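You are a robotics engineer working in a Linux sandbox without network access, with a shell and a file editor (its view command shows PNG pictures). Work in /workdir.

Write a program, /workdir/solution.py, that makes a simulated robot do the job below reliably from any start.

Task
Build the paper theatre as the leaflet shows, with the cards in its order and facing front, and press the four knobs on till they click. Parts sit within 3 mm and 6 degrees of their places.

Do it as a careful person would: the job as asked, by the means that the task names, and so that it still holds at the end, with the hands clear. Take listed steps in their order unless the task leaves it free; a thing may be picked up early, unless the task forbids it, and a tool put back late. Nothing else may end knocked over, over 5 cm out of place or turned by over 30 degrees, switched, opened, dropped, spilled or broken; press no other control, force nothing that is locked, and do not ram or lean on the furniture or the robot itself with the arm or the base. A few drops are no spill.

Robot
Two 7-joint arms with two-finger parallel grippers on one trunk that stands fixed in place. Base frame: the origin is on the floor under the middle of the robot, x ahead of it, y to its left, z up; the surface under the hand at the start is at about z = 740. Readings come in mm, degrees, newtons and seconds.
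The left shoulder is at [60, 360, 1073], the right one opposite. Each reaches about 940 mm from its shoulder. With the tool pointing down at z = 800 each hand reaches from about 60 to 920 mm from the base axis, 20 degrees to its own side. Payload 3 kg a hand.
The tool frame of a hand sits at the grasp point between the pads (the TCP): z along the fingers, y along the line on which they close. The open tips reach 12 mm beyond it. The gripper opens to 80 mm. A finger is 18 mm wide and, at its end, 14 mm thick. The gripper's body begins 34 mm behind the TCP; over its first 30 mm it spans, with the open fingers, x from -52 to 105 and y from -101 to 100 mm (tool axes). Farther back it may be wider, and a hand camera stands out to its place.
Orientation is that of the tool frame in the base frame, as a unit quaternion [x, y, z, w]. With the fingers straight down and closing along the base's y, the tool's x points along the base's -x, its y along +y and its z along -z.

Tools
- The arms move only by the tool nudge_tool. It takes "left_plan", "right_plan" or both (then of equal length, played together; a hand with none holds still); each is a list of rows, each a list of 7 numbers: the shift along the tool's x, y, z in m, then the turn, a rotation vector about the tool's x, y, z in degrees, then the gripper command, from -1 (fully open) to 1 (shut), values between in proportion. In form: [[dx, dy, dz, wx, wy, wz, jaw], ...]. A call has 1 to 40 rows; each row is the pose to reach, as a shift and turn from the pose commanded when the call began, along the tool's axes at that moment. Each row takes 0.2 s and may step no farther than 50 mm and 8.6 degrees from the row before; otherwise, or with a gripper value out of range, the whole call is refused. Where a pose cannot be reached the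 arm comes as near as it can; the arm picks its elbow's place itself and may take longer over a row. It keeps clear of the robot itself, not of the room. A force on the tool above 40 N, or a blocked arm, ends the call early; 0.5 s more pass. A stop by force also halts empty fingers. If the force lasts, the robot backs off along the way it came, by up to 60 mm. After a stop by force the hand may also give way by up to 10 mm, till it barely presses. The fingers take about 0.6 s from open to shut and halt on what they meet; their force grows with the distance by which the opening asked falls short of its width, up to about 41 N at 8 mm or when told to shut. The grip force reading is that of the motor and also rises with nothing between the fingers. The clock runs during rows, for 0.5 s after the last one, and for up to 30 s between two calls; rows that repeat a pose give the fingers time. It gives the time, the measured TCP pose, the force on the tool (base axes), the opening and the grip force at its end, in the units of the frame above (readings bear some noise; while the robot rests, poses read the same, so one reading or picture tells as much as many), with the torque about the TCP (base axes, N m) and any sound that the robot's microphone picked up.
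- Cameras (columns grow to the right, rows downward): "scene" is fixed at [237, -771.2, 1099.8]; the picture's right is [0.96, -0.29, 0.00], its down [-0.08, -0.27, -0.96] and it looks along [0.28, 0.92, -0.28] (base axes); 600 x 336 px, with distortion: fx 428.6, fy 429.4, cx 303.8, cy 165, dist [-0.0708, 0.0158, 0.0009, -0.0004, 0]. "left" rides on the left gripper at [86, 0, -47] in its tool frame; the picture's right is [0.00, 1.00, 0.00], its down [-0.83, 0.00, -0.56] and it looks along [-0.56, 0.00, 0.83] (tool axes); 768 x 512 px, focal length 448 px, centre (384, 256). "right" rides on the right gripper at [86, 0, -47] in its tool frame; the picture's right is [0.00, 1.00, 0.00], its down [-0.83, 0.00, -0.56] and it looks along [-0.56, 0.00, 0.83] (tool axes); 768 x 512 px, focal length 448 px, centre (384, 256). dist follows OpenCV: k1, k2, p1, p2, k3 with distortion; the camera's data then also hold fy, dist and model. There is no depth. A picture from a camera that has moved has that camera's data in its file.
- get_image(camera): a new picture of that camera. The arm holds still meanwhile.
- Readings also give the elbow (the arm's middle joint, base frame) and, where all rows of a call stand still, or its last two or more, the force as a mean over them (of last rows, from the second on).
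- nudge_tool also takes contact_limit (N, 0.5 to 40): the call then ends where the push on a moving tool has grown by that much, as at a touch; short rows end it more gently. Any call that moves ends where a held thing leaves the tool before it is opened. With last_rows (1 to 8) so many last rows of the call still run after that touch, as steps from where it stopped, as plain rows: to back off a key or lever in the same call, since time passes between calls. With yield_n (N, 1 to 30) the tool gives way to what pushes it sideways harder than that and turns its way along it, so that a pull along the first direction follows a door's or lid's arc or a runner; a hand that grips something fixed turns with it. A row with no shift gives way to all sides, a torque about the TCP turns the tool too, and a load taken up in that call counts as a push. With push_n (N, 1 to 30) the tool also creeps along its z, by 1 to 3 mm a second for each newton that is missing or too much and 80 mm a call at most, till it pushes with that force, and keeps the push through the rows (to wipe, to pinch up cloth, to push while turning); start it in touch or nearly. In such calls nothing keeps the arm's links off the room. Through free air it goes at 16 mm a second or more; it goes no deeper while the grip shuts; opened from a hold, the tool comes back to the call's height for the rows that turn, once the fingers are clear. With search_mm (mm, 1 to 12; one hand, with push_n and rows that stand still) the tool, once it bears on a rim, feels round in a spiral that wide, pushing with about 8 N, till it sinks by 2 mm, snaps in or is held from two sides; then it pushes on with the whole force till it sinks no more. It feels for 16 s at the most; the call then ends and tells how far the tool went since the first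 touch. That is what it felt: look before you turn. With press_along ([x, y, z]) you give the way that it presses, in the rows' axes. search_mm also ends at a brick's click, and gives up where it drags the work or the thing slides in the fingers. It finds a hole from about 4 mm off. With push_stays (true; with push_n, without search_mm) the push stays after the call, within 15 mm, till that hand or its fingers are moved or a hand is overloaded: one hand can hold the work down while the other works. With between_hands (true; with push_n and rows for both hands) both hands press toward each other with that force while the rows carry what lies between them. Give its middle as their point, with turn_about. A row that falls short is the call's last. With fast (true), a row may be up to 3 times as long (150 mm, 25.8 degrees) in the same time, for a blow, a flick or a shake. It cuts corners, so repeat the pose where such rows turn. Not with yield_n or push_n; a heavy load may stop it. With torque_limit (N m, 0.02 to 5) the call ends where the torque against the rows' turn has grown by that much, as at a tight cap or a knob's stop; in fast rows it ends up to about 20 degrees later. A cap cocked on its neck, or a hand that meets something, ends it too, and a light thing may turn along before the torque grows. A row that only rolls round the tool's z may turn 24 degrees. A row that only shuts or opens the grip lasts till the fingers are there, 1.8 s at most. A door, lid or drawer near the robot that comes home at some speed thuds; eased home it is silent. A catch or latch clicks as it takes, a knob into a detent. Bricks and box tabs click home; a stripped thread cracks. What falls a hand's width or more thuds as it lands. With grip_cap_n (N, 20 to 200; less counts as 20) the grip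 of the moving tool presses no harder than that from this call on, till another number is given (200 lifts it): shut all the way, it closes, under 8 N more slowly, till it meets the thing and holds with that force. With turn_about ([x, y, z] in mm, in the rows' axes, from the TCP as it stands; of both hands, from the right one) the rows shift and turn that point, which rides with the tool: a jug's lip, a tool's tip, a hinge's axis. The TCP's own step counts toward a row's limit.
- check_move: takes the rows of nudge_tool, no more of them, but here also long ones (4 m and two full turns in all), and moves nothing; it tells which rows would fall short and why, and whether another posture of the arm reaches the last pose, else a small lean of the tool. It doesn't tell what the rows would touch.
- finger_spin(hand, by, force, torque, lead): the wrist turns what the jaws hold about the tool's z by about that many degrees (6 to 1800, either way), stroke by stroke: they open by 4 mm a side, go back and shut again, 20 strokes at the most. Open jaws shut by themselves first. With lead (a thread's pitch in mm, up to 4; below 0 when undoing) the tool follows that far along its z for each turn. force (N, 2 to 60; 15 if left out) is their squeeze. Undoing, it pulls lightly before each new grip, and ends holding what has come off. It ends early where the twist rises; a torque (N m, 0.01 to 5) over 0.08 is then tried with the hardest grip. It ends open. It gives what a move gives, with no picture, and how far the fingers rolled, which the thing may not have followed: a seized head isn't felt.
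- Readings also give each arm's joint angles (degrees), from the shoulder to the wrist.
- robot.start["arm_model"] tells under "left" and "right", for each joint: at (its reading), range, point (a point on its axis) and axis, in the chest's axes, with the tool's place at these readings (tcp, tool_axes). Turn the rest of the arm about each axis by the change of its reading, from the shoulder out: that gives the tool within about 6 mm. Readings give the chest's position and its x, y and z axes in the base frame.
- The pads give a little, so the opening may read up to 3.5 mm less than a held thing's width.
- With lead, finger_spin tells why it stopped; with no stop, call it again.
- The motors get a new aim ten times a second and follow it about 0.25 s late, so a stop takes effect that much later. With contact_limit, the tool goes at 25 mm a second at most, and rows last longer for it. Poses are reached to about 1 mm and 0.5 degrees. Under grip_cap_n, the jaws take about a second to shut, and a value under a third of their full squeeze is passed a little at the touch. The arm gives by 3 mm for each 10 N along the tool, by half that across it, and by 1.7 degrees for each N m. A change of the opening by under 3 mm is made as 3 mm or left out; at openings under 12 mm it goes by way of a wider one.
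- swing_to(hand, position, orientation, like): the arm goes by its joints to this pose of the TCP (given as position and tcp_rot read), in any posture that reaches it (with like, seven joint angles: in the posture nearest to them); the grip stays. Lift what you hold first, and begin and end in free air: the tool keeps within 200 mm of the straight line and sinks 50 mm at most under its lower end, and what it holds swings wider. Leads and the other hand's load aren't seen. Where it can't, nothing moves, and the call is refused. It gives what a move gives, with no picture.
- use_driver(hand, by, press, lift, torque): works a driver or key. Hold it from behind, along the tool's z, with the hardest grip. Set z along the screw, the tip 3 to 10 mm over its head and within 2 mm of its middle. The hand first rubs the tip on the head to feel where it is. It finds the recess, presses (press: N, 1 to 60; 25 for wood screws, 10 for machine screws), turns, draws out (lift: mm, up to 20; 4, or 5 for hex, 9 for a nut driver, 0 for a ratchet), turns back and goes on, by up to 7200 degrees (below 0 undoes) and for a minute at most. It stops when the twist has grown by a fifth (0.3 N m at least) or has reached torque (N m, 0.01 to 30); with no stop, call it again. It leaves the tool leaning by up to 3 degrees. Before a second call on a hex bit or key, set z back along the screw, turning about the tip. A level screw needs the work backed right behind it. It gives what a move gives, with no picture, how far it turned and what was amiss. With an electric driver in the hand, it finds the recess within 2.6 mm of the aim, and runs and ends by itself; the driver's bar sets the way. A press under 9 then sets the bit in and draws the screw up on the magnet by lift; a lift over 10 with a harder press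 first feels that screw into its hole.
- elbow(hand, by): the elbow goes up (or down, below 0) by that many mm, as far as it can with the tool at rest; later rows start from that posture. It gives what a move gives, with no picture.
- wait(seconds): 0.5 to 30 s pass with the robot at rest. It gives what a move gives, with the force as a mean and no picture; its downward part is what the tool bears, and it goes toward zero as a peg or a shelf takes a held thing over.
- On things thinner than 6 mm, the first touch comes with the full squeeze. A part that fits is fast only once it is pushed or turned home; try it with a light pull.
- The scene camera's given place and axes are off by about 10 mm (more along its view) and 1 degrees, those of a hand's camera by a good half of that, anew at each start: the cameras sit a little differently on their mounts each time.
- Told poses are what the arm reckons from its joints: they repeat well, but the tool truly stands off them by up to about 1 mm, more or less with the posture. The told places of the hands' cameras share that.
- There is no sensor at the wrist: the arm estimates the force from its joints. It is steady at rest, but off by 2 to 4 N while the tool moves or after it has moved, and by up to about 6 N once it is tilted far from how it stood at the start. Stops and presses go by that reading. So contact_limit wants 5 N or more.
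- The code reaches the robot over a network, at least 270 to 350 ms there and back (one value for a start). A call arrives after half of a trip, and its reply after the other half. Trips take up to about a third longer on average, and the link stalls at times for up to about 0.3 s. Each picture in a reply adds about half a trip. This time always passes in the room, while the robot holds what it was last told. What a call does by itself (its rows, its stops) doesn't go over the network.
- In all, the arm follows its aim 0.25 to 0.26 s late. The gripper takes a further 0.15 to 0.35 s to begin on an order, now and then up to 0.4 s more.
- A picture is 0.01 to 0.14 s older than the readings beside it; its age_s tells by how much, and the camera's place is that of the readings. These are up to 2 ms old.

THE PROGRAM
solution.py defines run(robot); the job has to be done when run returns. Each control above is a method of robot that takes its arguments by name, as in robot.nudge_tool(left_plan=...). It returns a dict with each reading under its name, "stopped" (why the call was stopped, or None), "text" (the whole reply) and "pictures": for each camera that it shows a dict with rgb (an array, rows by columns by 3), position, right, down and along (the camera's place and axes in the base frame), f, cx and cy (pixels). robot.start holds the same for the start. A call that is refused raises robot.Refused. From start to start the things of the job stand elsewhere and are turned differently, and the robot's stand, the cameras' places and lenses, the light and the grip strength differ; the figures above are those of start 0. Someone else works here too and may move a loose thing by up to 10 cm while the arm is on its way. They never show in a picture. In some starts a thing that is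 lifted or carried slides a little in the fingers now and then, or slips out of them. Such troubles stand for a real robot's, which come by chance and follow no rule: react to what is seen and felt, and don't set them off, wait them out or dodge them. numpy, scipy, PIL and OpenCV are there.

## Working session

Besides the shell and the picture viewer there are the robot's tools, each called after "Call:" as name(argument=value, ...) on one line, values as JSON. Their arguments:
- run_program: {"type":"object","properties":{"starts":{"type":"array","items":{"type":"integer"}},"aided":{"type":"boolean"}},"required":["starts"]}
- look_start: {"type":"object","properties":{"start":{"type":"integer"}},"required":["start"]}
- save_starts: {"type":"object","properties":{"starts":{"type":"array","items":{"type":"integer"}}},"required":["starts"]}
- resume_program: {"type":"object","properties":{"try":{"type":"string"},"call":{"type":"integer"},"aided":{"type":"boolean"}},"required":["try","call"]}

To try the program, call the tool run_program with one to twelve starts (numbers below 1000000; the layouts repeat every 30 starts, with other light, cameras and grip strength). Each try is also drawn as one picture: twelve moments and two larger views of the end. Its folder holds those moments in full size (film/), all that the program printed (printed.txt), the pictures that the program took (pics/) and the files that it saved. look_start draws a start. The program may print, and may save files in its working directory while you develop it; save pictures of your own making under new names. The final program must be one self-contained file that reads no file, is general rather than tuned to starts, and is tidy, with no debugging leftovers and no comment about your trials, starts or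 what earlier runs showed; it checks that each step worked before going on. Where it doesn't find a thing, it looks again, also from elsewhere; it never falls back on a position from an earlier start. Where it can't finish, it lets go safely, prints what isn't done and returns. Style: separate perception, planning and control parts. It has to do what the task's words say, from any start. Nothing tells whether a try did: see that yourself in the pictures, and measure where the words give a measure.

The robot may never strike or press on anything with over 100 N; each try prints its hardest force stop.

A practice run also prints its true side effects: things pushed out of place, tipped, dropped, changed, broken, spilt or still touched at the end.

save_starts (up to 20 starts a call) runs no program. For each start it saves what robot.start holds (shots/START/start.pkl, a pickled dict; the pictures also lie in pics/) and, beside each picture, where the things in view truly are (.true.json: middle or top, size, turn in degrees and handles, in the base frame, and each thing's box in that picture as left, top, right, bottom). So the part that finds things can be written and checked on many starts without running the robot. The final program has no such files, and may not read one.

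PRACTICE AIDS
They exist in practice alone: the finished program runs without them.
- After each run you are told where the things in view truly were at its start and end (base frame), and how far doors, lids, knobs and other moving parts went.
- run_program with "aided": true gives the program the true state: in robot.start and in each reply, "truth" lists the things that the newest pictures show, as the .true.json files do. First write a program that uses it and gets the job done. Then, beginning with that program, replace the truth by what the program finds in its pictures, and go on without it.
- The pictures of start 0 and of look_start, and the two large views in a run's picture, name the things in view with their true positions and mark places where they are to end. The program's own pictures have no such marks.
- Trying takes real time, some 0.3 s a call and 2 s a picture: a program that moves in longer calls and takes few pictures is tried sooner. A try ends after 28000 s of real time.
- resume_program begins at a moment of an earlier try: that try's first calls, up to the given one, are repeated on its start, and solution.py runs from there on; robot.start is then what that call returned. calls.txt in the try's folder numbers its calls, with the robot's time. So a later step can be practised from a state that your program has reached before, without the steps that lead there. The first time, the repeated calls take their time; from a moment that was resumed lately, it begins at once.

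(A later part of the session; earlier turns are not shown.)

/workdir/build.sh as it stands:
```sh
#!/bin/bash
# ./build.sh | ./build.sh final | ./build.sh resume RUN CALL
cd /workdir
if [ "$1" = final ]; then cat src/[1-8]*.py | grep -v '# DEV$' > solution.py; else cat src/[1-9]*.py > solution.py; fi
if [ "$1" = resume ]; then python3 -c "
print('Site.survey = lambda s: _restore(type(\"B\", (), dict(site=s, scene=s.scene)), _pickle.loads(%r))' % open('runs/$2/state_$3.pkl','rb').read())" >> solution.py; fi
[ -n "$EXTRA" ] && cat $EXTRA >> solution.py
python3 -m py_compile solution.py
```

```bash
cd /workdir; cat src/70_handler.py src/75_rescue.py src/80_job.py src/90_dev.py
```

```text
class Handler:
    """Takes parts from their seats, carries them, and lets go of them."""

    def __init__(self, site):
        self.site, self.scene = site, site.scene

    def seize(self, arm, part, grasp):
        """Closes the fingers on a part where it stands. Returns False where things turn out to stand elsewhere."""
        way, base = HANDLING[part.kind], part.parent or part
        arm.opening = OPEN
        self.site.go(arm, raised(part.pose @ grasp, 70))
        if not self.site.watch(arm, base):
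            return False
        arm.opening = way.opening
        arm.approach(raised(part.pose @ grasp, part.shape.bounds[1][2] - way.point[2] + 25))
        view = self.site.watch(arm, base)
        if not view:
            return False
        if part in self.scene.parts_of(base):
            self.scene.focus(view, part)
            log("   focus", round(support(view, self.scene.things, part), 2), offset(part.seat, part.local))  # DEV
        if not arm.creep(part.pose @ grasp):
            arm.grip(0)
        log("   gripped", arm.width, arm.reply[arm.side + "_grip_force"], arm.force, offset(part.pose @ grasp, arm.pose))  # DEV
        if abs(arm.width - way.width) > 1.5:
            arm.withdraw(way.opening, self.scene.headroom())
            raise Lost(part, "is not where it was") if part in self.scene.things else Trouble("the fingers missed the post")
        return True

    def drag(self, slide):
        """Slides the stage or a stand over the table."""
        arm, base = self.site.arms[slide.side], slide.part.parent
        log("SLIDE", base.name, slide.part.name, slide.side, round(slide.cost, 2), offset(slide.way[0], slide.way[-1]))  # DEV
        if self.seize(arm, slide.part, slide.grasp):
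            hold, start = inverse(base.pose) @ arm.aim, base.pose @ inverse(slide.way[0])
            arm.creep(*[start @ place @ hold for place in slide.way[1:]], limit=15)
            log("   dragged", arm.force, bool(arm.reply["stopped"]))  # DEV
            base.local = levelled(arm.aim @ inverse(hold), TABLE)
            self.let_go(arm, slide.part)
            self.site.watch(arm, base)
            log("   off by", offset(start @ slide.way[-1], base.pose))  # DEV

    def transfer(self, plan):
        """Takes a part from its stand to its seat on the stage."""
        arm, part = self.site.arms[plan.side], plan.part
        log("PICK", part.name, plan.side, round(plan.cost, 2), offset(DOWN, plan.grasp))  # DEV
        if self.seize(arm, part, plan.grasp):
            self.lift(arm, part, plan.grasp)
            self.deliver(arm, self.scene["stage"], plan.seat)

    def lift(self, arm, part, grasp):
        flat = part.kind != "knob"      # the fingers centre a part, and leave it free only between their faces
        miss = offset(arm.pose, part.pose @ grasp) * (flat, 0, 1, 0, flat, 0)
        self.scene.vacate(part)
        arm.hold(part, grasp @ inverse(pose(miss[:3], miss[3:])))
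        arm.glide(raised(arm.aim, 20), step=5)

    def deliver(self, arm, base, seat):
        """Brings the part in a hand to a seat, and makes sure that it sits there, if need be from other sides."""
        part = arm.load
        Fitting(self.site, arm, base, seat).run()
        self.let_go(arm, part)
        view = arm.look()
        if not (self.scene.follow(view, base) and self.scene.is_seated(view, part)):
            if not self.site.inspect(base, self.site.arms.values(), lambda view, _: self.scene.is_seated(view, part)):
                raise Lost(part, "is not in its place")

    def let_go(self, arm, part):
        way = HANDLING[part.kind]
        arm.withdraw(max(way.opening, min(arm.width + 12, OPEN)), self.scene.headroom())

    def put_back(self, arm):
        """Brings the part in a hand to an empty seat on its stand, if there is a way."""
        seats = [(base, seat) for base, seat in free_seats(self.scene, arm.load) if base is arm.load.home]
        goal = plan_goal(self.scene, arm.reach, arm.load, arm.grasp, seats)
        log("TROUBLE, putting back", round(goal.cost, 2))  # DEV
        if goal.base is not None:
            self.deliver(arm, goal.base, goal.seat)

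    def set_down(self, arm):
        """Puts the part in a hand on a free spot of the table. It is loose from then on."""
        part = arm.load
        for place in free_spots(self.scene, arm.reach, part, arm.grasp):
            self.site.go(arm, arm.bringing(place))
            arm.touch_down(*[arm.bringing(raised(place, height)) for height in (4, -6)])
            log("   SET DOWN", place[:3, 3], place[2, :3], offset(place, part.pose), arm.force)  # DEV
            if part.pose[2, 3] < place[2, 3] + 12:
                break
        else:
            raise Trouble(f"there is no place to set the {part.name} down")
        arm.load = None
        self.scene.lose(part)
        self.let_go(arm, part)


class Rescue:
    """Gets a part back that has slipped out of the fingers, or is not where it should be."""

    FAR, NEAR = 420, 280            # from these distances it is looked for, and looked at

    def __init__(self, handler, part):
        self.handler, self.site, self.scene, self.part = handler, handler.site, handler.scene, part

    @property
    def middle(self):
        return apply(self.part.pose, self.part.shape.middle)

    @property
    def seats(self):
        return free_seats(self.scene, self.part)

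    def run(self):
        """Ends with the part in a seat, or else in a better place on the table."""
        self.locate()
        if self.scene.adopt(self.part, self.seats):
            return
        situation = self.scene, self.site.reaches, self.part
        pickup = plan_pickup(*situation)
        if pickup:
            self.pick_up(self.site.arms[pickup.side], pickup.grip)
            self.bring_home(self.site.arms[pickup.side])
            return
        shove = plan_shove(*situation)
        slide = shove.cost > 3 and plan_clearing(*situation)
        if slide:
            self.handler.drag(slide)
        elif shove.side:
            self.shove(shove)
        else:
            raise Stuck(f"no hand can get at the {self.part.name} where it lies")

    def locate(self):
        """Looks for the part below where it was last, and then all over the table."""
        last, below = self.part.pose, np.append(self.middle[:2], TABLE)
        xs, ys = (np.linspace(low + 70, high - 70, count) for low, high, count in zip(*self.scene.field, (3, 4)))
        spots = sorted(np.array(list(itertools.product(xs, ys, [TABLE]))), key=lambda spot: length(spot - below))
        for spot, distance in [(below, self.FAR), (below, self.NEAR)] + [(spot, self.FAR) for spot in spots]:
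            if self.search(spot, distance) > 0.4 and self.search(self.middle, self.NEAR) > 0.58:
                return
            self.part.local = last
        raise Stuck(f"the {self.part.name} is nowhere to be seen")

    def search(self, spot, distance):
        """Looks at a spot from several sides, and leaves the part at its likeliest pose. Returns how well it shows."""
        options = [(arm, circling(self.scene, arm.reach, spot, distance)) for arm in self.site.arms.values()]
        arm, hands = max(options, key=lambda option: (len(option[1]), -length(option[0].reach.shoulder - spot)))
        if not hands:
            return 0.0
        arm.opening = OPEN
        views = [self.site.look_from(arm, hand) for hand in min(hands, hands[::-1], key=lambda way: length(offset(arm.aim, way[0])))]
        self.scene.refresh(views)
        places = {(base, *seat[:3, 3]): base.pose @ seat for base, seat in self.seats}
        return Search(self.scene, self.part, views).run([self.part.pose, *places.values()])

    def shove(self, plan):
        arm = self.site.arms[plan.side]
        arm.opening = 0
        self.site.go(arm, plan.hand, self.part)
        arm.touch_down(raised(plan.hand, 4), raised(plan.hand, -6))
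        if offset(arm.aim, plan.hand)[2] < 4:
            arm.move(pose(plan.pull) @ arm.aim, step=3, push_n=6, contact_limit=18)
            arm.aim = arm.pose
            self.part.local = pose((arm.aim - plan.hand)[:3, 3] * (1, 1, 0)) @ self.part.local
        raise Trouble(f"the {self.part.name} could not be picked up where it lay")

    def pick_up(self, arm, grip):
        part, world = self.part, self.scene.things + [self.part]
        arm.opening = grip.opening
        self.site.go(arm, backed_off(part.pose @ grip.approach), part)
        arm.approach(backed_off(part.pose @ grip.approach))
        view = arm.look()
        before = part.pose  # DEV
        fit([view], world, {part: (1, 1, 1, 0.5, 0.5, 0.5)}, 10)
        found, expected = tally(view, world, [part])
        log("   near", np.array([found, expected]), offset(before, part.pose))  # DEV
        if found < 0.3 * expected - 5:
            raise Trouble(f"the {part.name} is no longer where it was seen")
        hand = part.pose @ grip.approach
        arm.touch_down(*[backed_off(hand, distance) for distance in (25, 5, -FEEL)])
        short = offset(arm.aim, hand)[2]
        log("   short", round(short, 1), arm.force)  # DEV
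        if short > 3.5:
            arm.creep(backed_off(hand))
            raise Trouble(f"the fingers did not get round the {part.name}")
        for opening in np.arange(grip.opening - 6, HANDLING[part.kind].width, -6):
            arm.grip(opening)
        arm.grip(0)
        start, strokes = arm.aim, int(np.ceil((grip.climb - short) / 4)) if grip.climb else 0
        for stroke in range(strokes):       # after each stroke, the other part sinks back in its slot
            arm.creep(between(start, raised(hand, grip.climb), (stroke + 1) / strokes), limit=15)
            log("   stroke", arm.width, arm.force)  # DEV
            arm.grip(arm.width + 7)
            arm.grip(0)
        log("   closed", arm.width, arm.force)  # DEV
        if arm.width > max(grip.span, span_of(part, grip.grasp)) + (1.3 if part.kind == "card" else 5):
            arm.grip(grip.opening)
            arm.creep(backed_off(hand))
            raise Trouble(f"the fingers caught more than the {part.name}")
        for _ in range(int(np.ptp(part.shape.bounds, axis=0).max() / 20) + 1):
            arm.creep(raised(arm.aim, 15), limit=15)
            log("   up", arm.width, arm.force, bool(arm.reply["stopped"]))  # DEV
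        if arm.width < 0.7:
            raise Trouble(f"the {part.name} did not stay in the fingers")
        self.scene.regain(part)
        arm.hold(part, backed_off(grip.grasp, 0 if grip.climb else short))

    def gauge(self, arm):
        """Shows a flat part to the other hand's camera, which sees how it sits between the fingers."""
        other, sign = self.site.arms[OTHER[arm.side]], arm.reach.sign
        fingers = self.site.look_from(arm, hand_pose(560, 60 * sign, 1000)).fingers
        for yaw, pitch in ((50, -35), (65, -48)):
            other.travel(looking_at(self.middle, 330, sign * yaw, pitch), self.scene.headroom())
            if self.scene.gauge_load(other.look(), arm.pads, fingers):
                return
        self.handler.set_down(arm)
        raise Trouble(f"cannot make out the {self.part.name} in the fingers")

    def hand_over(self, giver, taker, plan):
        self.site.go(giver, giver.bringing(plan.place))
        hand, opening = giver.aim @ inverse(giver.grasp) @ plan.grasp, HANDLING[self.part.kind].opening + 6
        taker.opening = opening
        taker.travel(backed_off(hand, 130), self.scene.headroom())
        if not taker.creep(backed_off(hand, 60), hand, limit=7):
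            taker.grip(0)
        log("   HANDED", taker.width, taker.force, giver.force)  # DEV
        taken = abs(taker.width - HANDLING[self.part.kind].width) < 1.5
        if taken:
            giver.load = None
            taker.hold(self.part, plan.grasp)
        leaver = giver if taken else taker
        leaver.grip(leaver.width + 12)
        leaver.approach(backed_off(leaver.aim, 110))
        leaver.park(self.scene.headroom())
        if not taken:
            raise Trouble(f"the other hand did not get hold of the {self.part.name}")

    def bring_home(self, arm):
        """Brings the part that was picked up to a seat, by way of the other hand where this one holds it awkwardly."""
        scene, part = self.scene, self.part
        if part.kind in FLAT:
            self.gauge(arm)
            takings = plan_takings(scene, self.site.reaches, part, self.seats)
            for _ in range(2):
                handover = plan_handover(scene, self.site.reaches, part, arm.side, arm.grasp, takings)
                if handover.cost < plan_goal(scene, arm.reach, part, arm.grasp, self.seats).cost:
                    giver, arm = arm, self.site.arms[OTHER[arm.side]]
                    self.hand_over(giver, arm, handover)
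                    self.gauge(arm)
        goal = plan_goal(scene, arm.reach, part, arm.grasp, self.seats)
        log("   GOAL", round(goal.cost, 2), goal.base and goal.base.name, offset(DOWN, arm.grasp))  # DEV
        if goal.base is None:
            self.handler.set_down(arm)
        else:
            self.handler.deliver(arm, goal.base, goal.seat)


# ======================================================================================================================
# The job
# ======================================================================================================================

AWKWARD = 2.2                       # from this cost of a transfer on, it is worth sliding something into a better place
PATIENCE = 11                       # so many setbacks are put up with


class Builder:
    """Works through the leaflet's steps."""

    def __init__(self, robot):
        self.site = Site(robot)
        self.scene = self.site.scene
        self.handler = Handler(self.site)
        self.setbacks = 0

    @contextlib.contextmanager
    def attempt(self):
        """Takes note of what goes wrong in a step."""
        try:
            yield
        except Trouble as trouble:
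            print(f"Setback: {trouble}.")
            log("TROUBLE", trouble)  # DEV
            self.setbacks += trouble.weight
            if isinstance(trouble, Lost):
                self.scene.lose(trouble.part)

    def advance(self, steps):
        """Does the next thing: brings a part to its seat, or makes room for that."""
        plan = plan_transfer(self.scene, self.site.reaches, steps[0])
        slide = plan.cost > AWKWARD and plan_slide(self.scene, self.site.reaches, steps, plan)
        if slide:
            self.handler.drag(slide)
        elif plan.cost < IMPOSSIBLE:
            self.handler.transfer(plan)
        else:
            raise Stuck(f"no arm can bring the {plan.part.name} to its place")

    def build(self):
        self.site.survey()
        for _ in range(60):
            steps = open_steps(self.scene)
            if not steps or self.setbacks > PATIENCE or any(arm.load for arm in self.site.arms.values()):
                return
            _snapshot(self)  # DEV
            with self.attempt():
                if self.scene.lost:
                    Rescue(self.handler, self.scene.lost[0]).run()
                else:
                    self.advance(steps)
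            self.free_hands()

    def free_hands(self):
        """Lets go of whatever the hands still hold."""
        for arm in self.site.arms.values():
            for get_rid in (self.handler.put_back, self.handler.set_down):
                with self.attempt():
                    if arm.load is not None:
                        arm.park(self.scene.headroom())
                        get_rid(arm)
            with self.attempt():
                if arm.load is None and not arm.opening:
                    arm.withdraw(min(arm.width + 18, OPEN), self.scene.headroom())

    def undone(self):
        steps = building_steps() if "stage" in self.scene.missing() else open_steps(self.scene)
        return [name for step in steps for name, _ in step]


def run(robot):
    builder = Builder(robot)
    with builder.attempt():
        builder.build()
    builder.free_hands()
    with builder.attempt():
        builder.site.park()
    print("Not done: " + ", ".join(builder.undone()) if builder.undone() else "The theatre is built.")


# ---- development only: records the robot's replies
import pickle as _pickle, time as _time
class _Rec:
    def __init__(s, robot):
        s._r = robot; s.start = robot.start; s.Refused = robot.Refused; s._f = open('rec.pkl', 'wb'); s._n = 0
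        s._dump('start', {}, robot.start)
    def _dump(s, name, kw, r):
        r = dict(r); r['pictures'] = {k: {**p, 'rgb': cv2.imencode('.png', np.asarray(p['rgb'], np.uint8))[1]} for k, p in r.get('pictures', {}).items()}
        _pickle.dump((name, kw, r), s._f); s._f.flush()
    def __getattr__(s, name):
        def call(**kw):
            r = getattr(s._r, name)(**kw); s._n += 1; s._dump(name, kw, r); _LOG['n'] = s._n
            return r
        return call
_LOG = {'n': 0}
def log(*a, level=0):
    if level <= 1: print(f"[{_LOG['n']}]", *a, flush=True, file=_LOG.setdefault('f', None) or _LOG.__setitem__('f', open('log.txt', 'w')) or _LOG['f'])
def _extra(r):
    return {k: v for k, v in r.items() if not k.startswith(('left', 'right', 'chest', 'stopped', 'text', 'time', 'truth', 'pictures'))}
def _snapshot(b):
    T = b.scene.things
    st = {'things': [(t.kind, t.name, T.index(t.parent) if t.parent in T else None, t.local, t.seat) for t in T],
          'arms': {k: (a.bias, a.eye.correction, a.aim, a.opening) for k, a in b.site.arms.items()}, 'field': b.scene.field, 'leaflet': b.scene.leaflet.local,
          'lost': [(t.kind, t.name, None, t.local, t.seat) for t in b.scene.lost]}
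    _pickle.dump(st, open(f"state_{_LOG['n']}.pkl", 'wb'))
def _restore(b, st):
    proto = {t.kind: t for k in Scene.BASES for t in stocked(k)}
    n0 = len(st['things']); st['things'] += st.get('lost', [])
    T = [Thing(k, figure_shape(FIGURE_PROFILES[n]) if k == 'figure' else proto[k].shape, l, None, n) for k, n, p, l, s in st['things']]
    for t, (k, n, p, l, s) in zip(T, st['things']): t.parent = None if p is None else T[p]; t.seat = s
    b.scene.things, b.scene.lost = T[:n0], T[n0:]
    for t in T: t.home = next((b.scene[k] for k in STANDS if STANDS[k].part == t.kind), None)
    b.scene.field, b.scene.leaflet = st['field'], Thing('leaflet', leaflet_shape(), st['leaflet'])
    for k, a in b.site.arms.items(): a.bias, a.eye.correction, a.aim, a.opening = st['arms'][k]; a.bias = np.zeros(3) if isinstance(a.bias, list) else a.bias
_look = Arm.look
def _look2(arm):
    view = _look(arm); S = _LOG.get('site')
    if S is not None and S.scene.leaflet is not None:
        T = S.scene.things
        st = {'things': [(t.kind, t.name, T.index(t.parent) if t.parent in T else None if t.parent is None else -1, t.local, t.seat) for t in T],
              'eye': arm.eye.correction, 'pads': (arm.pads.local, arm.pads.seat), 'width': arm.width, 'side': arm.side, 'n': _LOG['n']}
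        with open(_LOG.get('looks', 'looks.pkl'), 'ab') as f: _pickle.dump(st, f)
    return view
Arm.look = _look2
_site_init = Site.__init__
def _site_init2(s, robot): _site_init(s, robot); _LOG['site'] = s
Site.__init__ = _site_init2
_run = run
def run(robot):
    np.set_printoptions(precision=2, suppress=True, linewidth=200)
    t = _time.time()
    _run(_Rec(robot))
    print('real', round(_time.time() - t), 'cpu', round(_time.process_time()))
```

```bash
cd /workdir; cat src/60_control.py src/65_site.py src/68_fitting.py
```

```text
# ======================================================================================================================
# Control
# ======================================================================================================================


class Trouble(Exception):
    """A step did not work."""

    weight = 1


class Stuck(Trouble):
    """There seems to be no way on."""

    weight = 6


class Lost(Trouble):
    """The place of a part is no longer known."""

    def __init__(self, part, reason):
        super().__init__(f"the {part.name} {reason}")
        self.part = part


class Arm:
    """One arm with its gripper and its camera."""

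    POSTURE = [-30, -30, 0, 150, 0, 60, -30]    # the joints' angles at rest, with the elbow up

    def __init__(self, robot, side):
        self.robot, self.side = robot, side
        self.reach = Reach(side, robot.start)
        self.eye = Eye()
        self.reply = robot.start
        self.bias = np.zeros(3)     # from the reading of the tool's place to where the camera's place puts it
        self.aim = self.pose
        self.opening = self.width
        self.hand = Thing("hand", Shape(), self.pose)
        self.pads = Thing("pads", Shape(), parent=self.hand)
        self.load = None
        self.clicks = 0
        self.rest = hand_pose(380, self.reach.sign * 560, 1060)

    @property
    def pose(self):
        turn = Rotation.from_quat(self.reply[self.side + "_tcp_rot"]).as_rotvec(degrees=True)
        return pose(self.reply[self.side + "_position"] + self.bias, turn)

    @property
    def width(self):
        return self.reply[self.side + "_width"]

    @property
    def force(self):
        return np.array(self.reply[self.side + "_contact_force"])

    @property
    def holding(self):
        return self.load is not None and self.width > 0.35 * HANDLING[self.load.kind].width

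    @property
    def grasp(self):
        """The tool's pose in its load."""
        return inverse(self.pads.local @ self.load.local)

    def hold(self, part, grasp):
        """The part goes with the hand from now on."""
        self.load, self.pads.local, self.pads.seat = part, pose(), pose()
        part.parent, part.local = self.pads, inverse(grasp)

    def look(self):
        picture = self.robot.get_image(camera=self.side)["pictures"][self.side]
        view = View(picture, self.eye, self.width)
        self.bias = self.bias + (view.hand[:3, 3] - self.pose[:3, 3]) / 2
        self.aim = between(self.aim, view.hand, 0.6)
        self.hand.local = view.hand
        return view

    def bringing(self, place):
        """The pose of the hand that has its load at this place."""
        return place @ self.grasp

    def _send(self, poses, **options):
        jaw = float(np.clip(1 - 2 * self.opening / OPEN, -1, 1))
        rows = []
        for hand in poses:
            step = offset(self.aim, hand)
            if rows and length(step[3:] - rows[-1][3:6]) > 90:
                step[3:] -= 360 * unit(step[3:])
            rows.append([*(step[:3] / 1000).tolist(), *step[3:].tolist(), jaw])
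        return self._command(poses, self.robot.nudge_tool, **{self.side + "_plan": rows}, **options)

    def _command(self, poses, control, **arguments):
        try:
            self.reply = control(**arguments)
        except self.robot.Refused as refusal:
            raise Trouble(f"a move was refused: {refusal}") from refusal
        stop = self.reply["stopped"]
        self.hand.local = self.pose
        self.aim = poses[-1] if not stop else self._nearest_on([self.aim] + poses) if "row's line" in stop else self.pose
        self.clicks += any(sound in str(self.reply.get("heard")) for sound in ("snap", "click"))
        log("   !!", stop, self.reply.get("heard"), self.width, level=3 * (not self.reply.get("heard") and (not stop or "row's line" in stop)))  # DEV
        if self.load is not None and not self.holding:
            part, self.load = self.load, None
            raise Lost(part, "slipped out of the fingers")
        return stop

    def play(self, poses, **options):
        """Goes through the poses, one row each. Returns why the arm was stopped, or None."""
        for first in range(0, len(poses), 40):
            stop = self._send(poses[first:first + 40], **options)
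            if not stop and length(offset(self.aim, self.pose)) > 3 and length(self.force) < 8:
                log("   LAG", offset(self.aim, self.pose))  # DEV
                stop = self._send([self.aim] * 6)       # near its full stretch the arm lags behind
            if stop:
                return stop
            if length(offset(self.aim, self.pose)) > 15:
                self.aim = self.pose
                return "the arm fell short"
        return None

    def _nearest_on(self, poses):
        """The pose on the way through these poses that is nearest to the hand."""
        way = [between(start, end, share) for start, end in zip(poses, poses[1:]) for share in np.linspace(0, 1, 26)]
        reached = self.pose[:3, 3]
        return min(way, key=lambda hand: length(hand[:3, 3] - reached))

    def move(self, *targets, step=40.0, turn_step=7.0, **options):
        """Goes straight from target to target. Returns why the arm was stopped, or None."""
        poses = []
        for start, end in zip((self.aim,) + targets, targets):
            poses += poses[-1:] * (step > 10) + self.reach.path(start, end, step, turn_step)
        return self.play(poses, **options)

    def glide(self, *targets, **options):
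        """A move through free air. Its end tells how the commanded pose really lies."""
        stop = self.move(*targets, **options)
        if stop:
            raise Trouble(f"the {self.side} arm did not get there: {stop}")
        if length(offset(self.aim, self.pose)) > 2:
            self.aim = self.pose

    def creep(self, *targets, limit=10.0):
        """A slow move that ends at a touch. Returns why the arm was stopped, or None."""
        return self.move(*targets, step=5.0, turn_step=2.0, contact_limit=limit)

    def above(self, hand, height):
        """The pose, raised as far as it takes to bring the hand and its load above the height."""
        points = list(hand_corners(round(self.opening)).reshape(-1, 3))
        if self.load is not None:
            points += list(apply(inverse(self.grasp), self.load.shape.corners))
        return raised(hand, max(0.0, height - apply(hand, points)[:, 2].min()))

    def travel(self, target, height):
        """Goes up to the height and across, to the target or to above it."""
        ends = [self.above(end, height) for end in (self.aim, target)]
        sag = max(self.above(hand, height - 8)[2, 3] - hand[2, 3] for hand in self.reach.path(*ends, 200, 10))
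        stops = [raised(high, sag) for high, end in zip(ends, (self.aim, ends[1])) if high[2, 3] + sag > end[2, 3] + 2]
        pace = {} if self.load is None else {"step": 30.0, "turn_step": 6.0}
        self.glide(*stops, ends[1], **pace)

    def park(self, height):
        """Goes out of the way. If the arm has wound itself into an odd posture, it unwinds there."""
        if length(offset(self.aim, self.rest)) > 20:
            self.travel(self.rest, height)
            joints = self.side + "_joint angles"
            if abs(np.subtract(self.reply[joints], self.POSTURE)).max() > 50:
                log("   UNWIND", self.side, np.array(self.reply[joints]))  # DEV
                self._command([self.rest], self.robot.swing_to, hand=self.side, position=self.rest[:3, 3].tolist(),
                              orientation=Rotation.from_matrix(self.rest[:3, :3]).as_quat().tolist(), like=self.POSTURE)
                log("   unwound", np.array(self.reply[joints]), offset(self.aim, self.pose))  # DEV

    def approach(self, *targets):
        """A slow move among the things on the table, on which nothing should be touched."""
        if self.creep(*targets):
            raise Trouble(f"the {self.side} hand touched something on its way")

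    def touch_down(self, *targets):
        """A slow move, very slow between the last two targets. After a touch, the hand eases off upwards."""
        last = [between(*targets[-2:], share) for share in np.linspace(0, 1, 8)]
        if self.creep(*targets[:-2], *last, limit=7):
            self.move(raised(self.aim, 0.5))

    def grip(self, opening):
        self.opening = opening
        self.play([self.aim])

    def withdraw(self, opening, height):
        """Opens the fingers and takes them straight up, to above the height."""
        self.grip(opening)
        self.glide(self.above(raised(self.aim, 70), height), step=20)



# Hand poses from which the left camera overlooks the table: x, y, z, yaw and pitch. The right one mirrors them.
OVERLOOKS = [(560, 30, 1130, 0, 15), (670, 220, 1120, 0, 15), (500, 220, 1130, 0, 20)]
MORE_OVERLOOKS = [(700, 60, 1100, -20, 15), (640, 380, 1120, 0, 20), (430, 330, 1110, 0, 25), (430, 60, 1110, -20, 25)]


class Site:
    """The two arms at the table. Moves them about, and keeps the scene up to date with what their cameras show."""

    def __init__(self, robot):
        self.arms = {side: Arm(robot, side) for side in ("left", "right")}
        self.reaches = {side: arm.reach for side, arm in self.arms.items()}
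        self.scene = Scene()

    def park(self, but=None):
        for arm in self.arms.values():
            if arm is not but:
                arm.park(self.scene.headroom())

    def go(self, arm, target, *loose):
        """Takes an arm to a pose or to above it, once the other one is out of the way."""
        self.park(but=arm)
        arm.travel(target, self.scene.headroom(*loose))

    def look_from(self, arm, hand):
        self.go(arm, hand)
        return arm.look()

    def overlook(self, arm, spots):
        sign = arm.reach.sign
        return [self.look_from(arm, hand_pose(x, sign * y, z, sign * yaw, pitch)) for x, y, z, yaw, pitch in spots]

    def survey(self):
        """Calibrates the cameras, and finds and names all things of the kit."""
        scene, views = self.scene, []
        for arm in self.arms.values():
            views += self.calibrate(arm)
        for arm in (None, *reversed(self.arms.values())):
            fresh = self.overlook(arm, OVERLOOKS + MORE_OVERLOOKS) if arm and scene.missing() else views
            for kind in scene.missing():
                scene.discover(kind, fresh)
        if scene.missing():
            raise Trouble("not found: " + ", ".join(scene.missing()))
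        scene.stake_out(views)
        for name in ("card rack", "figure stand"):
            if not self.inspect(scene[name], self.arms.values(), scene.name_parts):
                raise Trouble(f"cannot tell the parts on the {name} apart")

    def calibrate(self, arm):
        """Calibrates an arm's camera by looking at the stage from several sides. Returns the views."""
        scene, views, sightings = self.scene, [], []
        for spots, turn in ((OVERLOOKS, 0), (MORE_OVERLOOKS, -20), (OVERLOOKS, 15)):
            views = self.overlook(arm, spots)
            sightings += [(view.told, scene.sight_stage(view)) for view in views]
            for yaw, pitch in ((-5, -10), (55, -5), (105, 0), (150, 15)) if "stage" not in scene.missing() else ():
                hand = looking_at(scene["stage"].pose[:3, 3] + (0, 0, 35), 320, -arm.reach.sign * (yaw + turn), pitch)
                if arm.reach.strain(hand) < 0.7:
                    views.append(self.look_from(arm, hand))
                    sightings.append((views[-1].told, scene.sight_stage(views[-1])))
            place = arm.eye.calibrate([sighting for sighting in sightings if sighting[1] is not None])
            if place is not None:
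                scene["stage"].local = place
                return views
        raise Trouble(f"the {arm.side} camera does not show the stage well enough")

    def inspect(self, base, arms, check=None):
        """Looks at a thing from one side after another. Tells whether a view shows it and passes the check."""
        distance = 260 if check and base.kind == "figure stand" else 400
        for sides in (FACING, FACING if check and base.kind != "stage" else ASKANCE):
            options = [(arm, hand) for arm in arms for hand in viewpoints(self.scene, arm.reach, base, distance, sides)]
            for arm, hand in sorted(options, key=lambda option: length(offset(option[0].aim, option[1])))[:3]:
                view = self.look_from(arm, hand)
                if self.scene.follow(view, base) and (check is None or check(view, base)):
                    return True
        return False

    def watch(self, arm, base):
        """Looks at a thing on the table. Returns the view, or None where something was not at its known place."""
        view = arm.look()
        steady = True
        for thing in [base] + self.scene.strays(view, base):
            before = thing.pose
            found = self.scene.follow(view, thing)
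            if not found and not self.inspect(thing, [arm]):
                raise Trouble(f"cannot make out the {thing.name}")
            steady = steady and found and length(offset(before, thing.pose)) < 8
            log("   MOVED", thing.name, found, offset(before, thing.pose), level=3 * steady)  # DEV
        return view if steady else None


class Fitting:
    """Brings the part in a hand home: to its seat on the stage, or back to the one on its stand."""

    NUDGES = ((0, 0), (0, 0), (0, 0.8), (0, -0.8), (0.8, 0), (-0.8, 0))     # where to aim in one try after another
    HOPS = ((1.2, 0), (-1.2, 0), (0, 1), (0, -1), (2.4, 0), (-2.4, 0))       # along the hand's axes

    def __init__(self, site, arm, base, seat):
        self.site, self.scene, self.arm, self.base, self.seat = site, site.scene, arm, base, seat
        self.part, self.way = arm.load, HANDLING[arm.load.kind]
        self.nudge = np.eye(4)
        self.seen_elsewhere = False     # the part does not stand out here, but it did against another background
        self.enter = {"card": self.slide_in, "roof": self.put_over, "knob": self.press_on}.get(self.part.kind, self.slot_in)
        if base.kind != "stage":
            self.way = self.way._replace(entry=max(0, base.shape.bounds[1][2] - seat[2, 3]), release=0)
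            self.enter = self.put_over if self.part.kind == "knob" else self.slot_in

    @property
    def place(self):
        return self.base.pose @ self.seat @ self.nudge

    @property
    def height(self):
        return offset(self.place, self.part.pose)[2]

    def run(self):
        """Ends with the part in its seat, still between the fingers."""
        for x, y in self.NUDGES:
            self.nudge, self.seen_elsewhere = pose((x, y, 0)), False
            self.line_up()
            if self.enter():
                self.arm.load = None
                self.scene.install(self.part, self.base, self.seat)
                return
            log("   FAILED", self.part.name, self.arm.look() and "")  # DEV
            if self.height > self.way.entry + 3:
                self.hang_lower()
            self.arm.glide(raised(self.arm.aim, max(5, self.way.entry + 10 - self.height)), step=8)
        raise Trouble(f"the {self.part.name} does not go in")

    def look(self):
        """Finds the seat and the part anew. Returns the view, or None where either was not where it was thought."""
        view = self.site.watch(self.arm, self.base)
        if view is None:
            return None
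        before = self.arm.pads.local
        if not self.scene.find_in_hand(view, self.arm.pads) and not self.seen_elsewhere:
            self.seen_elsewhere = self.scene.find_in_hand(self.site.look_from(self.arm, self.arm.rest), self.arm.pads)
            if not self.seen_elsewhere:
                raise Trouble(f"cannot make out the {self.part.name} in the fingers")
            return None
        log("   at", offset(self.place, self.part.pose))  # DEV
        return view if length(offset(before, self.arm.pads.local)) < 5 else None

    def line_up(self):
        """Ends with the part closely above the way into its seat."""
        arm, entry = self.arm, self.way.entry
        aside = pose((0, -4 * (self.part.kind == "wall"), 0))       # a wall passes the posts on its way down
        for _ in range(6):
            hand = arm.bringing(raised(self.place, self.way.release))
            if arm.reach.strain(hand) > 1.15 or crowding(hand, self.way.opening, self.scene.obstacles(self.part)) > 1.6:
                raise Trouble(f"the hand cannot get to the place of the {self.part.name} with this grasp")
            hand = arm.bringing(raised(self.place @ aside, entry + 40))
            loose = self.enter == self.slide_in and all(part.kind != "card" for part in self.scene.parts_of(self.base))
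            self.site.go(arm, stepping_back(self.scene, arm.reach, hand) if loose else hand)
            view = self.look()
            if view:
                if loose:
                    self.scene.gauge_walls(view)
                arm.glide(arm.bringing(raised(self.place @ aside, entry + 35)), step=10)
                if arm.creep(arm.bringing(raised(self.place @ aside, entry + 22)), arm.bringing(raised(self.place, entry + 9))):
                    self.hang_lower()
                elif self.look():
                    return
        raise Trouble(f"the {self.base.name} does not stay in its place")

    def hang_lower(self):
        """The part touched too soon. Unless a new look shows why, it has slid down in the fingers."""
        log("   EARLY touch", self.height)  # DEV
        if self.look() and self.height > self.way.entry + 3:
            pads = self.arm.pads
            pads.local = pads.seat = inverse(self.arm.hand.pose) @ raised(pads.pose, self.way.entry - self.height)

    def lower(self, *ways, limit=7):
        """Lowers the part through poses relative to its place, till it is there or touches. Returns its height."""
        self.arm.creep(*[self.arm.bringing(self.place @ way) for way in ways], limit=limit)
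        log("   lowered", offset(self.place, self.part.pose), self.arm.force, bool(self.arm.reply["stopped"]), _extra(self.arm.reply))  # DEV
        return self.height

    def ground(self, view):
        """The part touches a rim of known height. That settles its distance from the camera, which pictures tell poorly."""
        corners = apply(self.part.pose, self.part.shape.corners)
        lowest = corners[corners[:, 2] < corners[:, 2].min() + 0.5]
        ray = unit(min(lowest - view.pose[:3, 3], key=length))
        shift = ray * np.clip((self.place[2, 3] + self.way.entry - lowest[:, 2].min()) / ray[2], -2.5, 2.5)
        self.arm.pads.local = inverse(view.hand) @ pose(shift) @ self.arm.pads.pose
        log("   grounded", shift)  # DEV

    def slot_in(self):
        """A flat part goes into a slot. If it lands on the rim, it is lined up anew and rubbed across the slot."""
        slant, swing = (0.0, 0.9) if self.part.kind == "figure" else (1.2, 1.2)
        slant = pose(turn=(0, slant * np.sign(self.place[:3, 0] @ self.arm.aim[:3, 0]), 0))
        self.lower(raised(slant, self.way.entry + 3.5), slant)
        for x in (0, 0, 1.2, -1.2):
            view = 3.5 <= self.height <= self.way.entry + 3 and self.look()
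            if not view:
                break
            self.ground(view)
            rim = [pose((x, 0, self.height + 0.7)) @ slant]
            rim += [pose((x, 0, self.height + 98.3), (angle, 0, 0)) @ raised(slant, -100) for angle in (0, -swing, swing, 0)]
            self.arm.move(*[self.arm.bringing(self.place @ way) for way in rim], step=1.5, turn_step=0.25)
            log("   rubbed", offset(self.place, self.part.pose), self.arm.force, bool(self.arm.reply["stopped"]))  # DEV
            self.lower(pose((x, 0, 0)) @ slant)
        return self.height < 3.5

    def slide_in(self):
        """A card goes down its grooves. Where the walls lean together, it enters corner first and spreads them."""
        left, right = sorted(apply(wall.local, (0, -4, 112))[0] for wall in self.scene.walls())
        ways = [((left + right) / 2, 3, 0)]
        if right - left < 128:
            ways = [(right - 64.3, 6, 2.5), (right - 64.3, -0.3, 2.5), (left + 64.6, -0.3, 2.5), (left + 64.3, -3, 0)]
        ways = [pose((x, 0, self.way.entry + z), (0, tilt, 0)) for x, z, tilt in ways + [(0, -8, 0)]]
        return self.lower(*ways, pose((0, 0, self.way.release)), limit=9) < self.way.release + 3

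    def put_over(self):
        """A part with holes goes over the posts. If it lands on them, it hops about till it finds the way."""
        rim = self.way.entry
        self.lower(pose((0, 0, rim + 3)), pose(), limit=8)
        axes = self.place[:3, :3].T @ self.arm.aim[:3, :2]
        for hop in self.HOPS:
            if not max(3, rim - 3.5) < self.height < rim + 3:
                break
            self.arm.move(raised(self.arm.aim, 2.5), step=2)
            self.nudge = pose(axes @ hop * (1, 1, 0))
            self.lower(*[pose((0, 0, self.height))] * 2, pose(), limit=8)
        return self.height < 3

    def press_on(self):
        """A knob goes over its post and is pressed till it clicks."""
        clicks = self.arm.clicks
        self.put_over()
        for limit in (24, 34):
            if self.height < self.way.entry - 3.5 and (self.arm.clicks == clicks or limit == 24):
                self.lower(pose((0, 0, -0.42 * limit)), limit=limit)
        return self.arm.clicks > clicks
```

```bash
cd /workdir; cat dev/x_drop2.py dev/x_lost.py dev/t44.py dev/t43.py dev/rs2.py dev/ev.sh dev/t48.py
```

```text
# pretend slips in the normal order of the build
_RATE = dict(figure=0.35, wall=0.0, card=0.45, roof=0.4, knob=0.3)
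_lift0 = Handler.lift
def _lift(H, arm, part, grasp):
    _lift0(H, arm, part, grasp)
    sc = H.scene; rng = _LOG.setdefault('rng', np.random.default_rng(int(sc['stage'].pose[0, 3] * 100)))
    if getattr(part, '_dropped', 0) or rng.random() > _RATE[part.kind]: return
    part._dropped = 1; _LOG['b'].setbacks = 0
    if rng.random() < 0.6: arm.glide(raised(arm.aim, rng.uniform(30, 110)))
    else:
        shift = (sc['stage'].pose[:3, 3] - arm.aim[:3, 3]) * (1, 1, 0) * rng.uniform(0.05, 0.95)
        H.site.go(arm, pose(shift) @ arm.aim @ upright(0, 0, 0, rng.uniform(-15, 15)))
    arm.load = None; arm.grip(arm.width + 10); log('DROP', part.name)
    raise Lost(part, 'was dropped')
Handler.lift = _lift
_adv0 = Builder.advance
def _adv(b, steps): _LOG['b'] = b; _adv0(b, steps)
Builder.advance = _adv
_print = print
def print(*a, **k):
    if k or not str(a[0]).startswith('Setback'): _print(*a, **k)


# resume just after a real slip-out, from the state saved before that PICK; ends once the part is on the stage
_survey0 = Site.survey
def _survey(s):
    _survey0(s)
    if not s.scene.lost:
        plan = plan_transfer(s.scene, s.reaches, open_steps(s.scene)[0]); arm = s.arms[plan.side]
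        if arm.width > 1: raise Stuck('no slip this time')
        for a in s.arms.values(): a.aim = a.pose; a.opening = 0 if a.width < 1 else a.width
        plan.part.parent, plan.part.local = None, arm.pose @ inverse(plan.grasp); s.scene.lose(plan.part)
    s.scene._part = s.scene.lost[0]
Site.survey = _survey
_adv0 = Builder.advance
def _adv(b, steps):
    if b.scene._part.parent is b.scene['stage'] or getattr(b, '_done', 0): b.setbacks = 99
    else: b._done = 1; _adv0(b, steps)
Builder.advance = _adv
from lib import *
for a in sys.argv[1:]:
    run,n=a.split(':'); sc,R=state(run,int(n)); part=sc.lost[0]; t=time.time(); print(a,part.name,part.pose[:3,2],end=' '); plan_pickup(sc,R,part) or plan_shove(sc,R,part).cost>3 and plan_clearing(sc,R,part); print('   %.0fs'%(time.time()-t))
from lib import *
import collections as C
sc,R=state(sys.argv[1],int(sys.argv[2])); part=sc.lost[0]; print(part.name,part.pose[:3,2],part.pose[:3,3])
obst=sc.obstacles(part); grips=loose_grips(sc,part); why=C.Counter(); ok=[]
for g in grips:
    h=part.pose@g.approach
    if h[2,2]>-0.45: why['flat']+=1; continue
    for s,r in R.items():
        if reach_cost(r,h)>=IMPOSSIBLE: why['reach']+=1; continue
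        if floor_cost(sc,h,g.opening)>=10: why['floor']+=1; continue
        if crowding(h,g.opening,obst)>=1: why['room']+=1; continue
        if access_cost(sc,r,h,g.opening,obst)>=10: why['access']+=1; continue
        if crowding(backed_off(h,-FEEL),g.span,obst)>=1: why['between']+=1; continue
        if crowding(g.approach,g.opening,part.shape.cloud)>=1: why['self']+=1; continue
        ok.append((s,offset(DOWN,g.grasp),round(offset(g.grasp,g.approach)[3]),round(g.opening),np.array([g.cost,reach_cost(r,h),access_cost(sc,r,h,g.opening,obst)]),g))

print(why,len(ok)); seats=free_seats(sc,part)
for o in sorted(ok,key=lambda o:o[4].sum())[:8]:
    print(*o[:-1],np.array([plan_goal(sc,R[o[0]],part,o[-1].grasp,seats).cost,plan_handover(sc,R,part,o[0],o[-1].grasp,seats).cost]))
if os.environ.get('H'):
  held=ok[0][-1].grasp; print(held[:3].round(2))
  for cost,grasp in zip(*grasps('card')):
    cs=[crowding(*a,apply(b[0],hand_cloud(round(b[1])))) for a,b in itertools.permutations([(grasp,24),(held,2)])]
    if max(cs)<2.2:
        hands={'left':held,'right':grasp}; P=meeting_places(sc,**hands)
        costs=sum(reach_cost(R[n],P@h)+(1+(P@h)[:,2,2])/2 for n,h in hands.items())
        print(offset(DOWN,grasp).round(),np.array(cs),costs.min().round(1),round(plan_goal(sc,R['right'],part,grasp,seats).cost,1))
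import glob,re,sys
for d in sorted(glob.glob(f'/workdir/runs/{sys.argv[1]}*')):
    print('\n==',d.split('/')[-1],end='')
    for l in open(d+'/log.txt'):
        n,*w=l.split(); t=' '.join(w)
        if w[0]=='DROP' or 'slipped' in t: print(f'\n{n} {w[1] if w[0]=="DROP" else "REAL "+w[2]}:',end='')
        elif w[0]=='LOCATED': v=[float(x) for x in re.findall(r'-?\d+\.?\d*',t)]; loc=f' z{v[2]-740:.0f}/up{v[5]:.1f}'
        elif w[0]=='pickup': print(loc,'P'+w[1],end='')
        elif w[0]=='shove': print(' S'+w[1],end='')
        elif w[0] in('stroke','HANDED','SET','FAILED','MOVED'): print(' '+w[0][:3].lower(),end='')
        elif w[0]=='GOAL': print(' ->'+w[2],end='')
        elif w[0].startswith('TROUBLE') and not re.search('dropped|slipped|where it lay',t): print(f' !{n}'+t[8:50],end='')
        elif 'force' in t: print(' FORCE',n,end='')
#!/bin/bash
# ev.sh RUNGLOB : notable events of runs
for d in /workdir/runs/$1*; do echo "== $(basename $d) $(head -1 $d/printed.txt)"; grep -E "MOVED|SLID |TROUBLE|FAILED|!!|DROP|WRONG|LAG|EARLY" $d/log.txt | grep -v "snap" | sed 's/  */ /g' | cut -c1-${W:-150} | head -${N:-14}; done
from lib import *
ims=[]
for a in sys.argv[1:]:
    run,n=a.split(':'); sc,R=state(run,int(n)); part=sc.lost[0]; m=apply(part.pose,part.shape.middle); im=np.full((500,500,3),255,np.uint8)
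    P=lambda p:(int(250-(p[1]-m[1])*1.4),int(250-(p[0]-m[0])*1.4))
    ob=sc.obstacles(part)
    for p in ob[np.argsort(ob[:,2])]:
        h=p[2]-TABLE; cv2.circle(im,P(p),1,(190,190,190) if h<20 else (0,160,0) if h<60 else (0,0,0),-1)
    for p in apply(part.pose,part.shape.cloud): cv2.circle(im,P(p),1,(0,0,255),-1)
    ims.append(im)
montage(ims,3)
```

```bash
cd /workdir; cp -r src bak/src_0315; cd dev; cat lib.py; time python3 t44.py 026_start141:16 027_start4:308; python3 t48.py 026_start141:16 027_start4:308 027_start4:354
```

```text
import glob,json,pickle,sys,time,os
os.environ.setdefault('OPENBLAS_NUM_THREADS','1')
for _f in sorted(glob.glob('/workdir/src/[1-8]*.py')): exec(compile(open(_f).read(),_f,'exec'))
from scipy.spatial.transform import Rotation as Rot
def reading(d,h):
    M=np.eye(4); M[:3,:3]=Rot.from_quat(d[h+'_tcp_rot']).as_matrix(); M[:3,3]=d[h+'_position']; return M
def truth(s):
    th={}
    for c in ['scene','left','right']:
        for t in json.load(open(f'/workdir/shots/{s%30}/pics/000_{c}.true.json'))['things']: th[(t['name'],tuple(t['centre']))]=t
    L=list(th.values()); g=lambda n:[t for t in L if t['name']==n]
    P=lambda t,z=740:upright(t['centre'][0],t['centre'][1],z,t['yaw'])
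    o={'stage':P(g('theatre stage')[0]),'roof':P(g('theatre roof')[0])}
    o['card rack']=P(g('mountain card')[0])@pose((0,-42,0))
    w=g('side wall'); c=(np.array(w[0]['centre'])+w[1]['centre'])/2; o['wall stand']=upright(c[0],c[1],740,w[0]['yaw'])
    o['figure stand']=P(g('tree figure')[0])@pose((-55,0,0))
    o['knob strip']=P(g('roof knob')[0])@pose((67.5,0,0))
    return o
def overlay(view,things,world,sc=2,rot=True):
    im=cv2.resize(np.clip(view.rgb,0,255).astype(np.uint8)[:,:,::-1],None,fx=sc,fy=sc,interpolation=cv2.INTER_CUBIC)
    for t in things:
        tr=Trace(view,t,world).search(2.5)
        ok=((np.abs(tr.places)<1)&(tr.strengths>0.1)).any(1)
        for q,o in zip(tr.pixels,ok): cv2.circle(im,tuple(np.round((q+.5)*sc-.5).astype(int)),1,(255,0,0) if o else (0,0,255),-1)
    return cv2.rotate(im,cv2.ROTATE_180) if rot else im
np.set_printoptions(precision=2,suppress=True,linewidth=200)
def load(run):
    f=open(glob.glob(f'/workdir/runs/{run}')[0]+'/rec.pkl','rb'); out=[]
    while True:
        try: n,kw,r=pickle.load(f)
        except Exception: break
        out.append((n,kw,r))
    return out
def decode(p):
    return {**p,'rgb':cv2.imdecode(p['rgb'],1)}
def views_of(run):
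    rec=load(run); eyes={'left':Eye(),'right':Eye()}; last=rec[0][2]; out=[]
    for i,(n,kw,r) in enumerate(rec):
        if 'left_position' in r: last=r
        if n=='get_image':
            h=kw['camera']; v=View(decode(r['pictures'][h]),eyes[h],last[h+'_width']); v.side=h; v.n=i; v.truth=r.get('truth'); out.append(v)
    return out
def montage(ims,cols,out='/tmp/m.png',sc=1):
    ims=[cv2.resize(i,None,fx=sc,fy=sc,interpolation=cv2.INTER_AREA) for i in ims]
    h=max(i.shape[0] for i in ims);w=max(i.shape[1] for i in ims); rows=(len(ims)+cols-1)//cols
    M=np.zeros((rows*h,cols*w,3),np.uint8)
    for k,i in enumerate(ims): M[k//cols*h:k//cols*h+i.shape[0],k%cols*w:k%cols*w+i.shape[1]]=i
    cv2.imwrite(out,M)
LEVEL=[int(os.environ.get('LV',0))]
_LOG={'n':0}
def log(*a,level=0):
    if level<=LEVEL[0]: print(f"[{_LOG['n']}]",*a)
def cal_views(run):
    V=views_of(run); import re
    for l in open(glob.glob(f'/workdir/runs/{run}')[0]+'/log.txt'):
        m=re.search(r'calibrated (\w+) \[(.*?)\]',l)
        if m:
            c=np.array(m[2].split(),float)
            for v in V:
                if v.side==m[1]: v.eye.correction=pose(c[:3],c[3:])
    return {v.n:v for v in V}
def rect(v,P,xs,ys,sc,grid=10):
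    X=np.arange(xs[0],xs[1],1/sc); Y=np.arange(ys[1],ys[0],-1/sc)
    g=np.stack(np.broadcast_arrays(X[None],Y[:,None],0.0),-1)
    im=v.sample(v.project(apply(P,g)),cv2.INTER_CUBIC).clip(0,255).astype(np.uint8)[:,:,::-1].copy()
    for x in range(int(np.ceil(xs[0]/grid))*grid,int(xs[1]),grid):
        for y in range(int(np.ceil(ys[0]/grid))*grid,int(ys[1]),grid): cv2.circle(im,(round((x-xs[0])*sc),round((ys[1]-y)*sc)),1,(255,0,0),-1)
    return im
def on_plane(v,px,z):
    p=np.array([767,511])-np.array(px,float); r=np.column_stack([(p-v.centre)/v.focal,np.ones(len(p))])@v.pose[:3,:3].T
    return v.pose[:3,3]+r*((z-v.pose[2,3])/r[:,2:])

def looks(run):
    f=open(f'/workdir/runs/{run}/looks.pkl','rb'); out={}
    while True:
        try: st=pickle.load(f)
        except Exception: return out
        out[st['n']]=st
def situation(rec,st):
    """scene, view and pads as they were at a look"""
    eye=Eye(); eye.correction=st['eye']; r=rec[st['n']][2]; v=View(decode(r['pictures'][st['side']]),eye,st['width']); v.truth=r.get('truth')
    hand=Thing('hand',Shape(),v.hand); pads=Thing('pads',Shape(),parent=hand); pads.local,pads.seat=st['pads']
    proto={t.kind:t for k in Scene.BASES for t in stocked(k)}; sc=Scene()
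    T=sc.things=[Thing(k,figure_shape(FIGURE_PROFILES[n]) if n in FIGURE_PROFILES else proto[k].shape,l,None,n) for k,n,p,l,s in st['things']]
    for t,(k,n,p,l,s) in zip(T,st['things']): t.parent=None if p is None else pads if p<0 else T[p]; t.seat=s
    for k,S in STANDS.items():
        for pl in S.places if S.slot else []:
            if all(length(p.seat[:2,3]-pl[:2])>1 for p in sc.parts_of(sc[k])): sc[k].shape.rectangle(*pl[:2],S.size[2],*S.slot,hole=True)
    return sc,v,pads
def state(run,n):
    """scene, reaches at the first snapshot from call n on"""
    d=glob.glob(f'/workdir/runs/{run}')[0]; n=min(k for k in (int(f.split('_')[-1][:-4]) for f in glob.glob(d+'/state_*')) if k>=n)
    st=pickle.load(open(f'{d}/state_{n}.pkl','rb')); sc=Scene(); proto={t.kind:t for k in Scene.BASES for t in stocked(k)}; A=st['things']+st.get('lost',[])
    T=[Thing(k,figure_shape(FIGURE_PROFILES[m]) if k=='figure' else proto[k].shape,l,None,m) for k,m,p,l,s in A]
    for t,(k,m,p,l,s) in zip(T,A): t.parent=None if p is None else T[p]; t.seat=s
    sc.things,sc.lost=T[:len(st['things'])],T[len(st['things']):]; sc.field,sc.leaflet=st['field'],Thing('leaflet',leaflet_shape(),st['leaflet'])
    for t in T: t.home=next((sc[k] for k in STANDS if STANDS[k].part==t.kind),None)
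    start=pickle.load(open(d+'/rec.pkl','rb'))[2]
    return sc,{s:Reach(s,start) for s in OTHER}
026_start141:16 wall [-0.2  -0.98  0.  ] [0]    pickup inf None
[0]    pulls [([0.0, 24.0], 0), ([-9.0, 35.0], 0), ([9.0, 35.0], 0), ([0.0, 36.0], 0)]
[0]    shove 0.0 right [ 0. 24.  0.] [ 0.  0. -1.]
   31s
027_start4:308 wall [-0.34 -0.93 -0.16] [0]    pickup inf None
[0]    pulls [([-30.0, 52.0], 0), ([-36.0, 62.0], 0), ([-42.0, 73.0], 0), ([-59.0, 59.0], 0)]
[0]    shove 0.0 right [-30.    51.96   0.  ] [ 0.  0. -1.]
   26s
real	0m56.798s
user	0m56.513s
sys	0m0.200s
```

View /tmp/m.png

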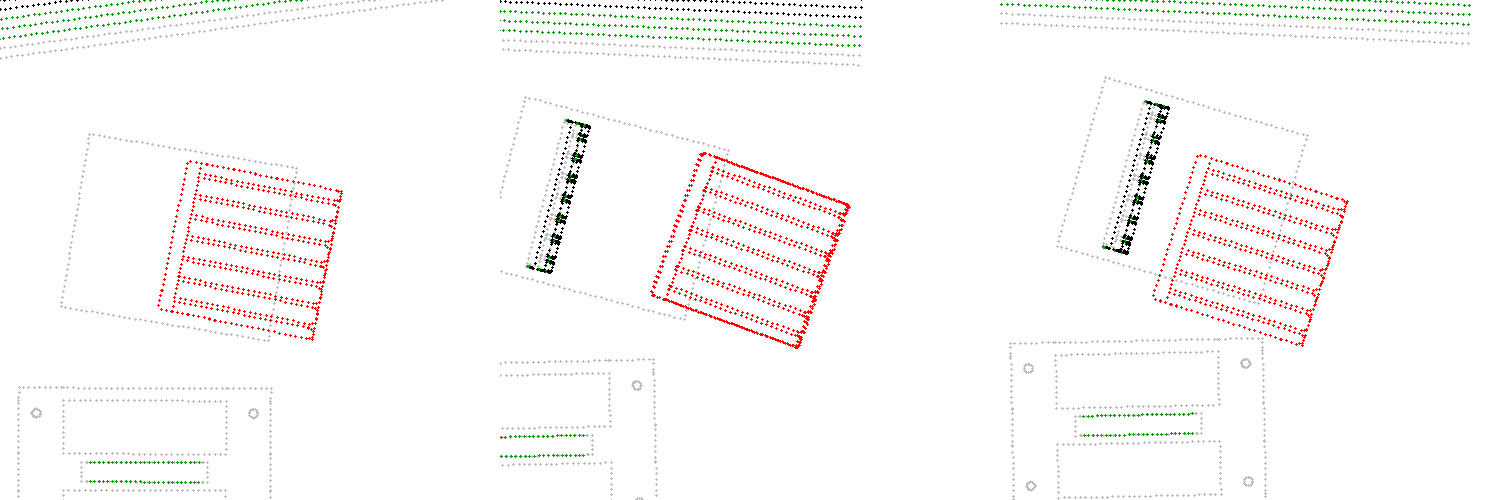

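```bash
cd /workdir; ./build.sh; wc -l solution.py
```

```text
2725 solution.py
```

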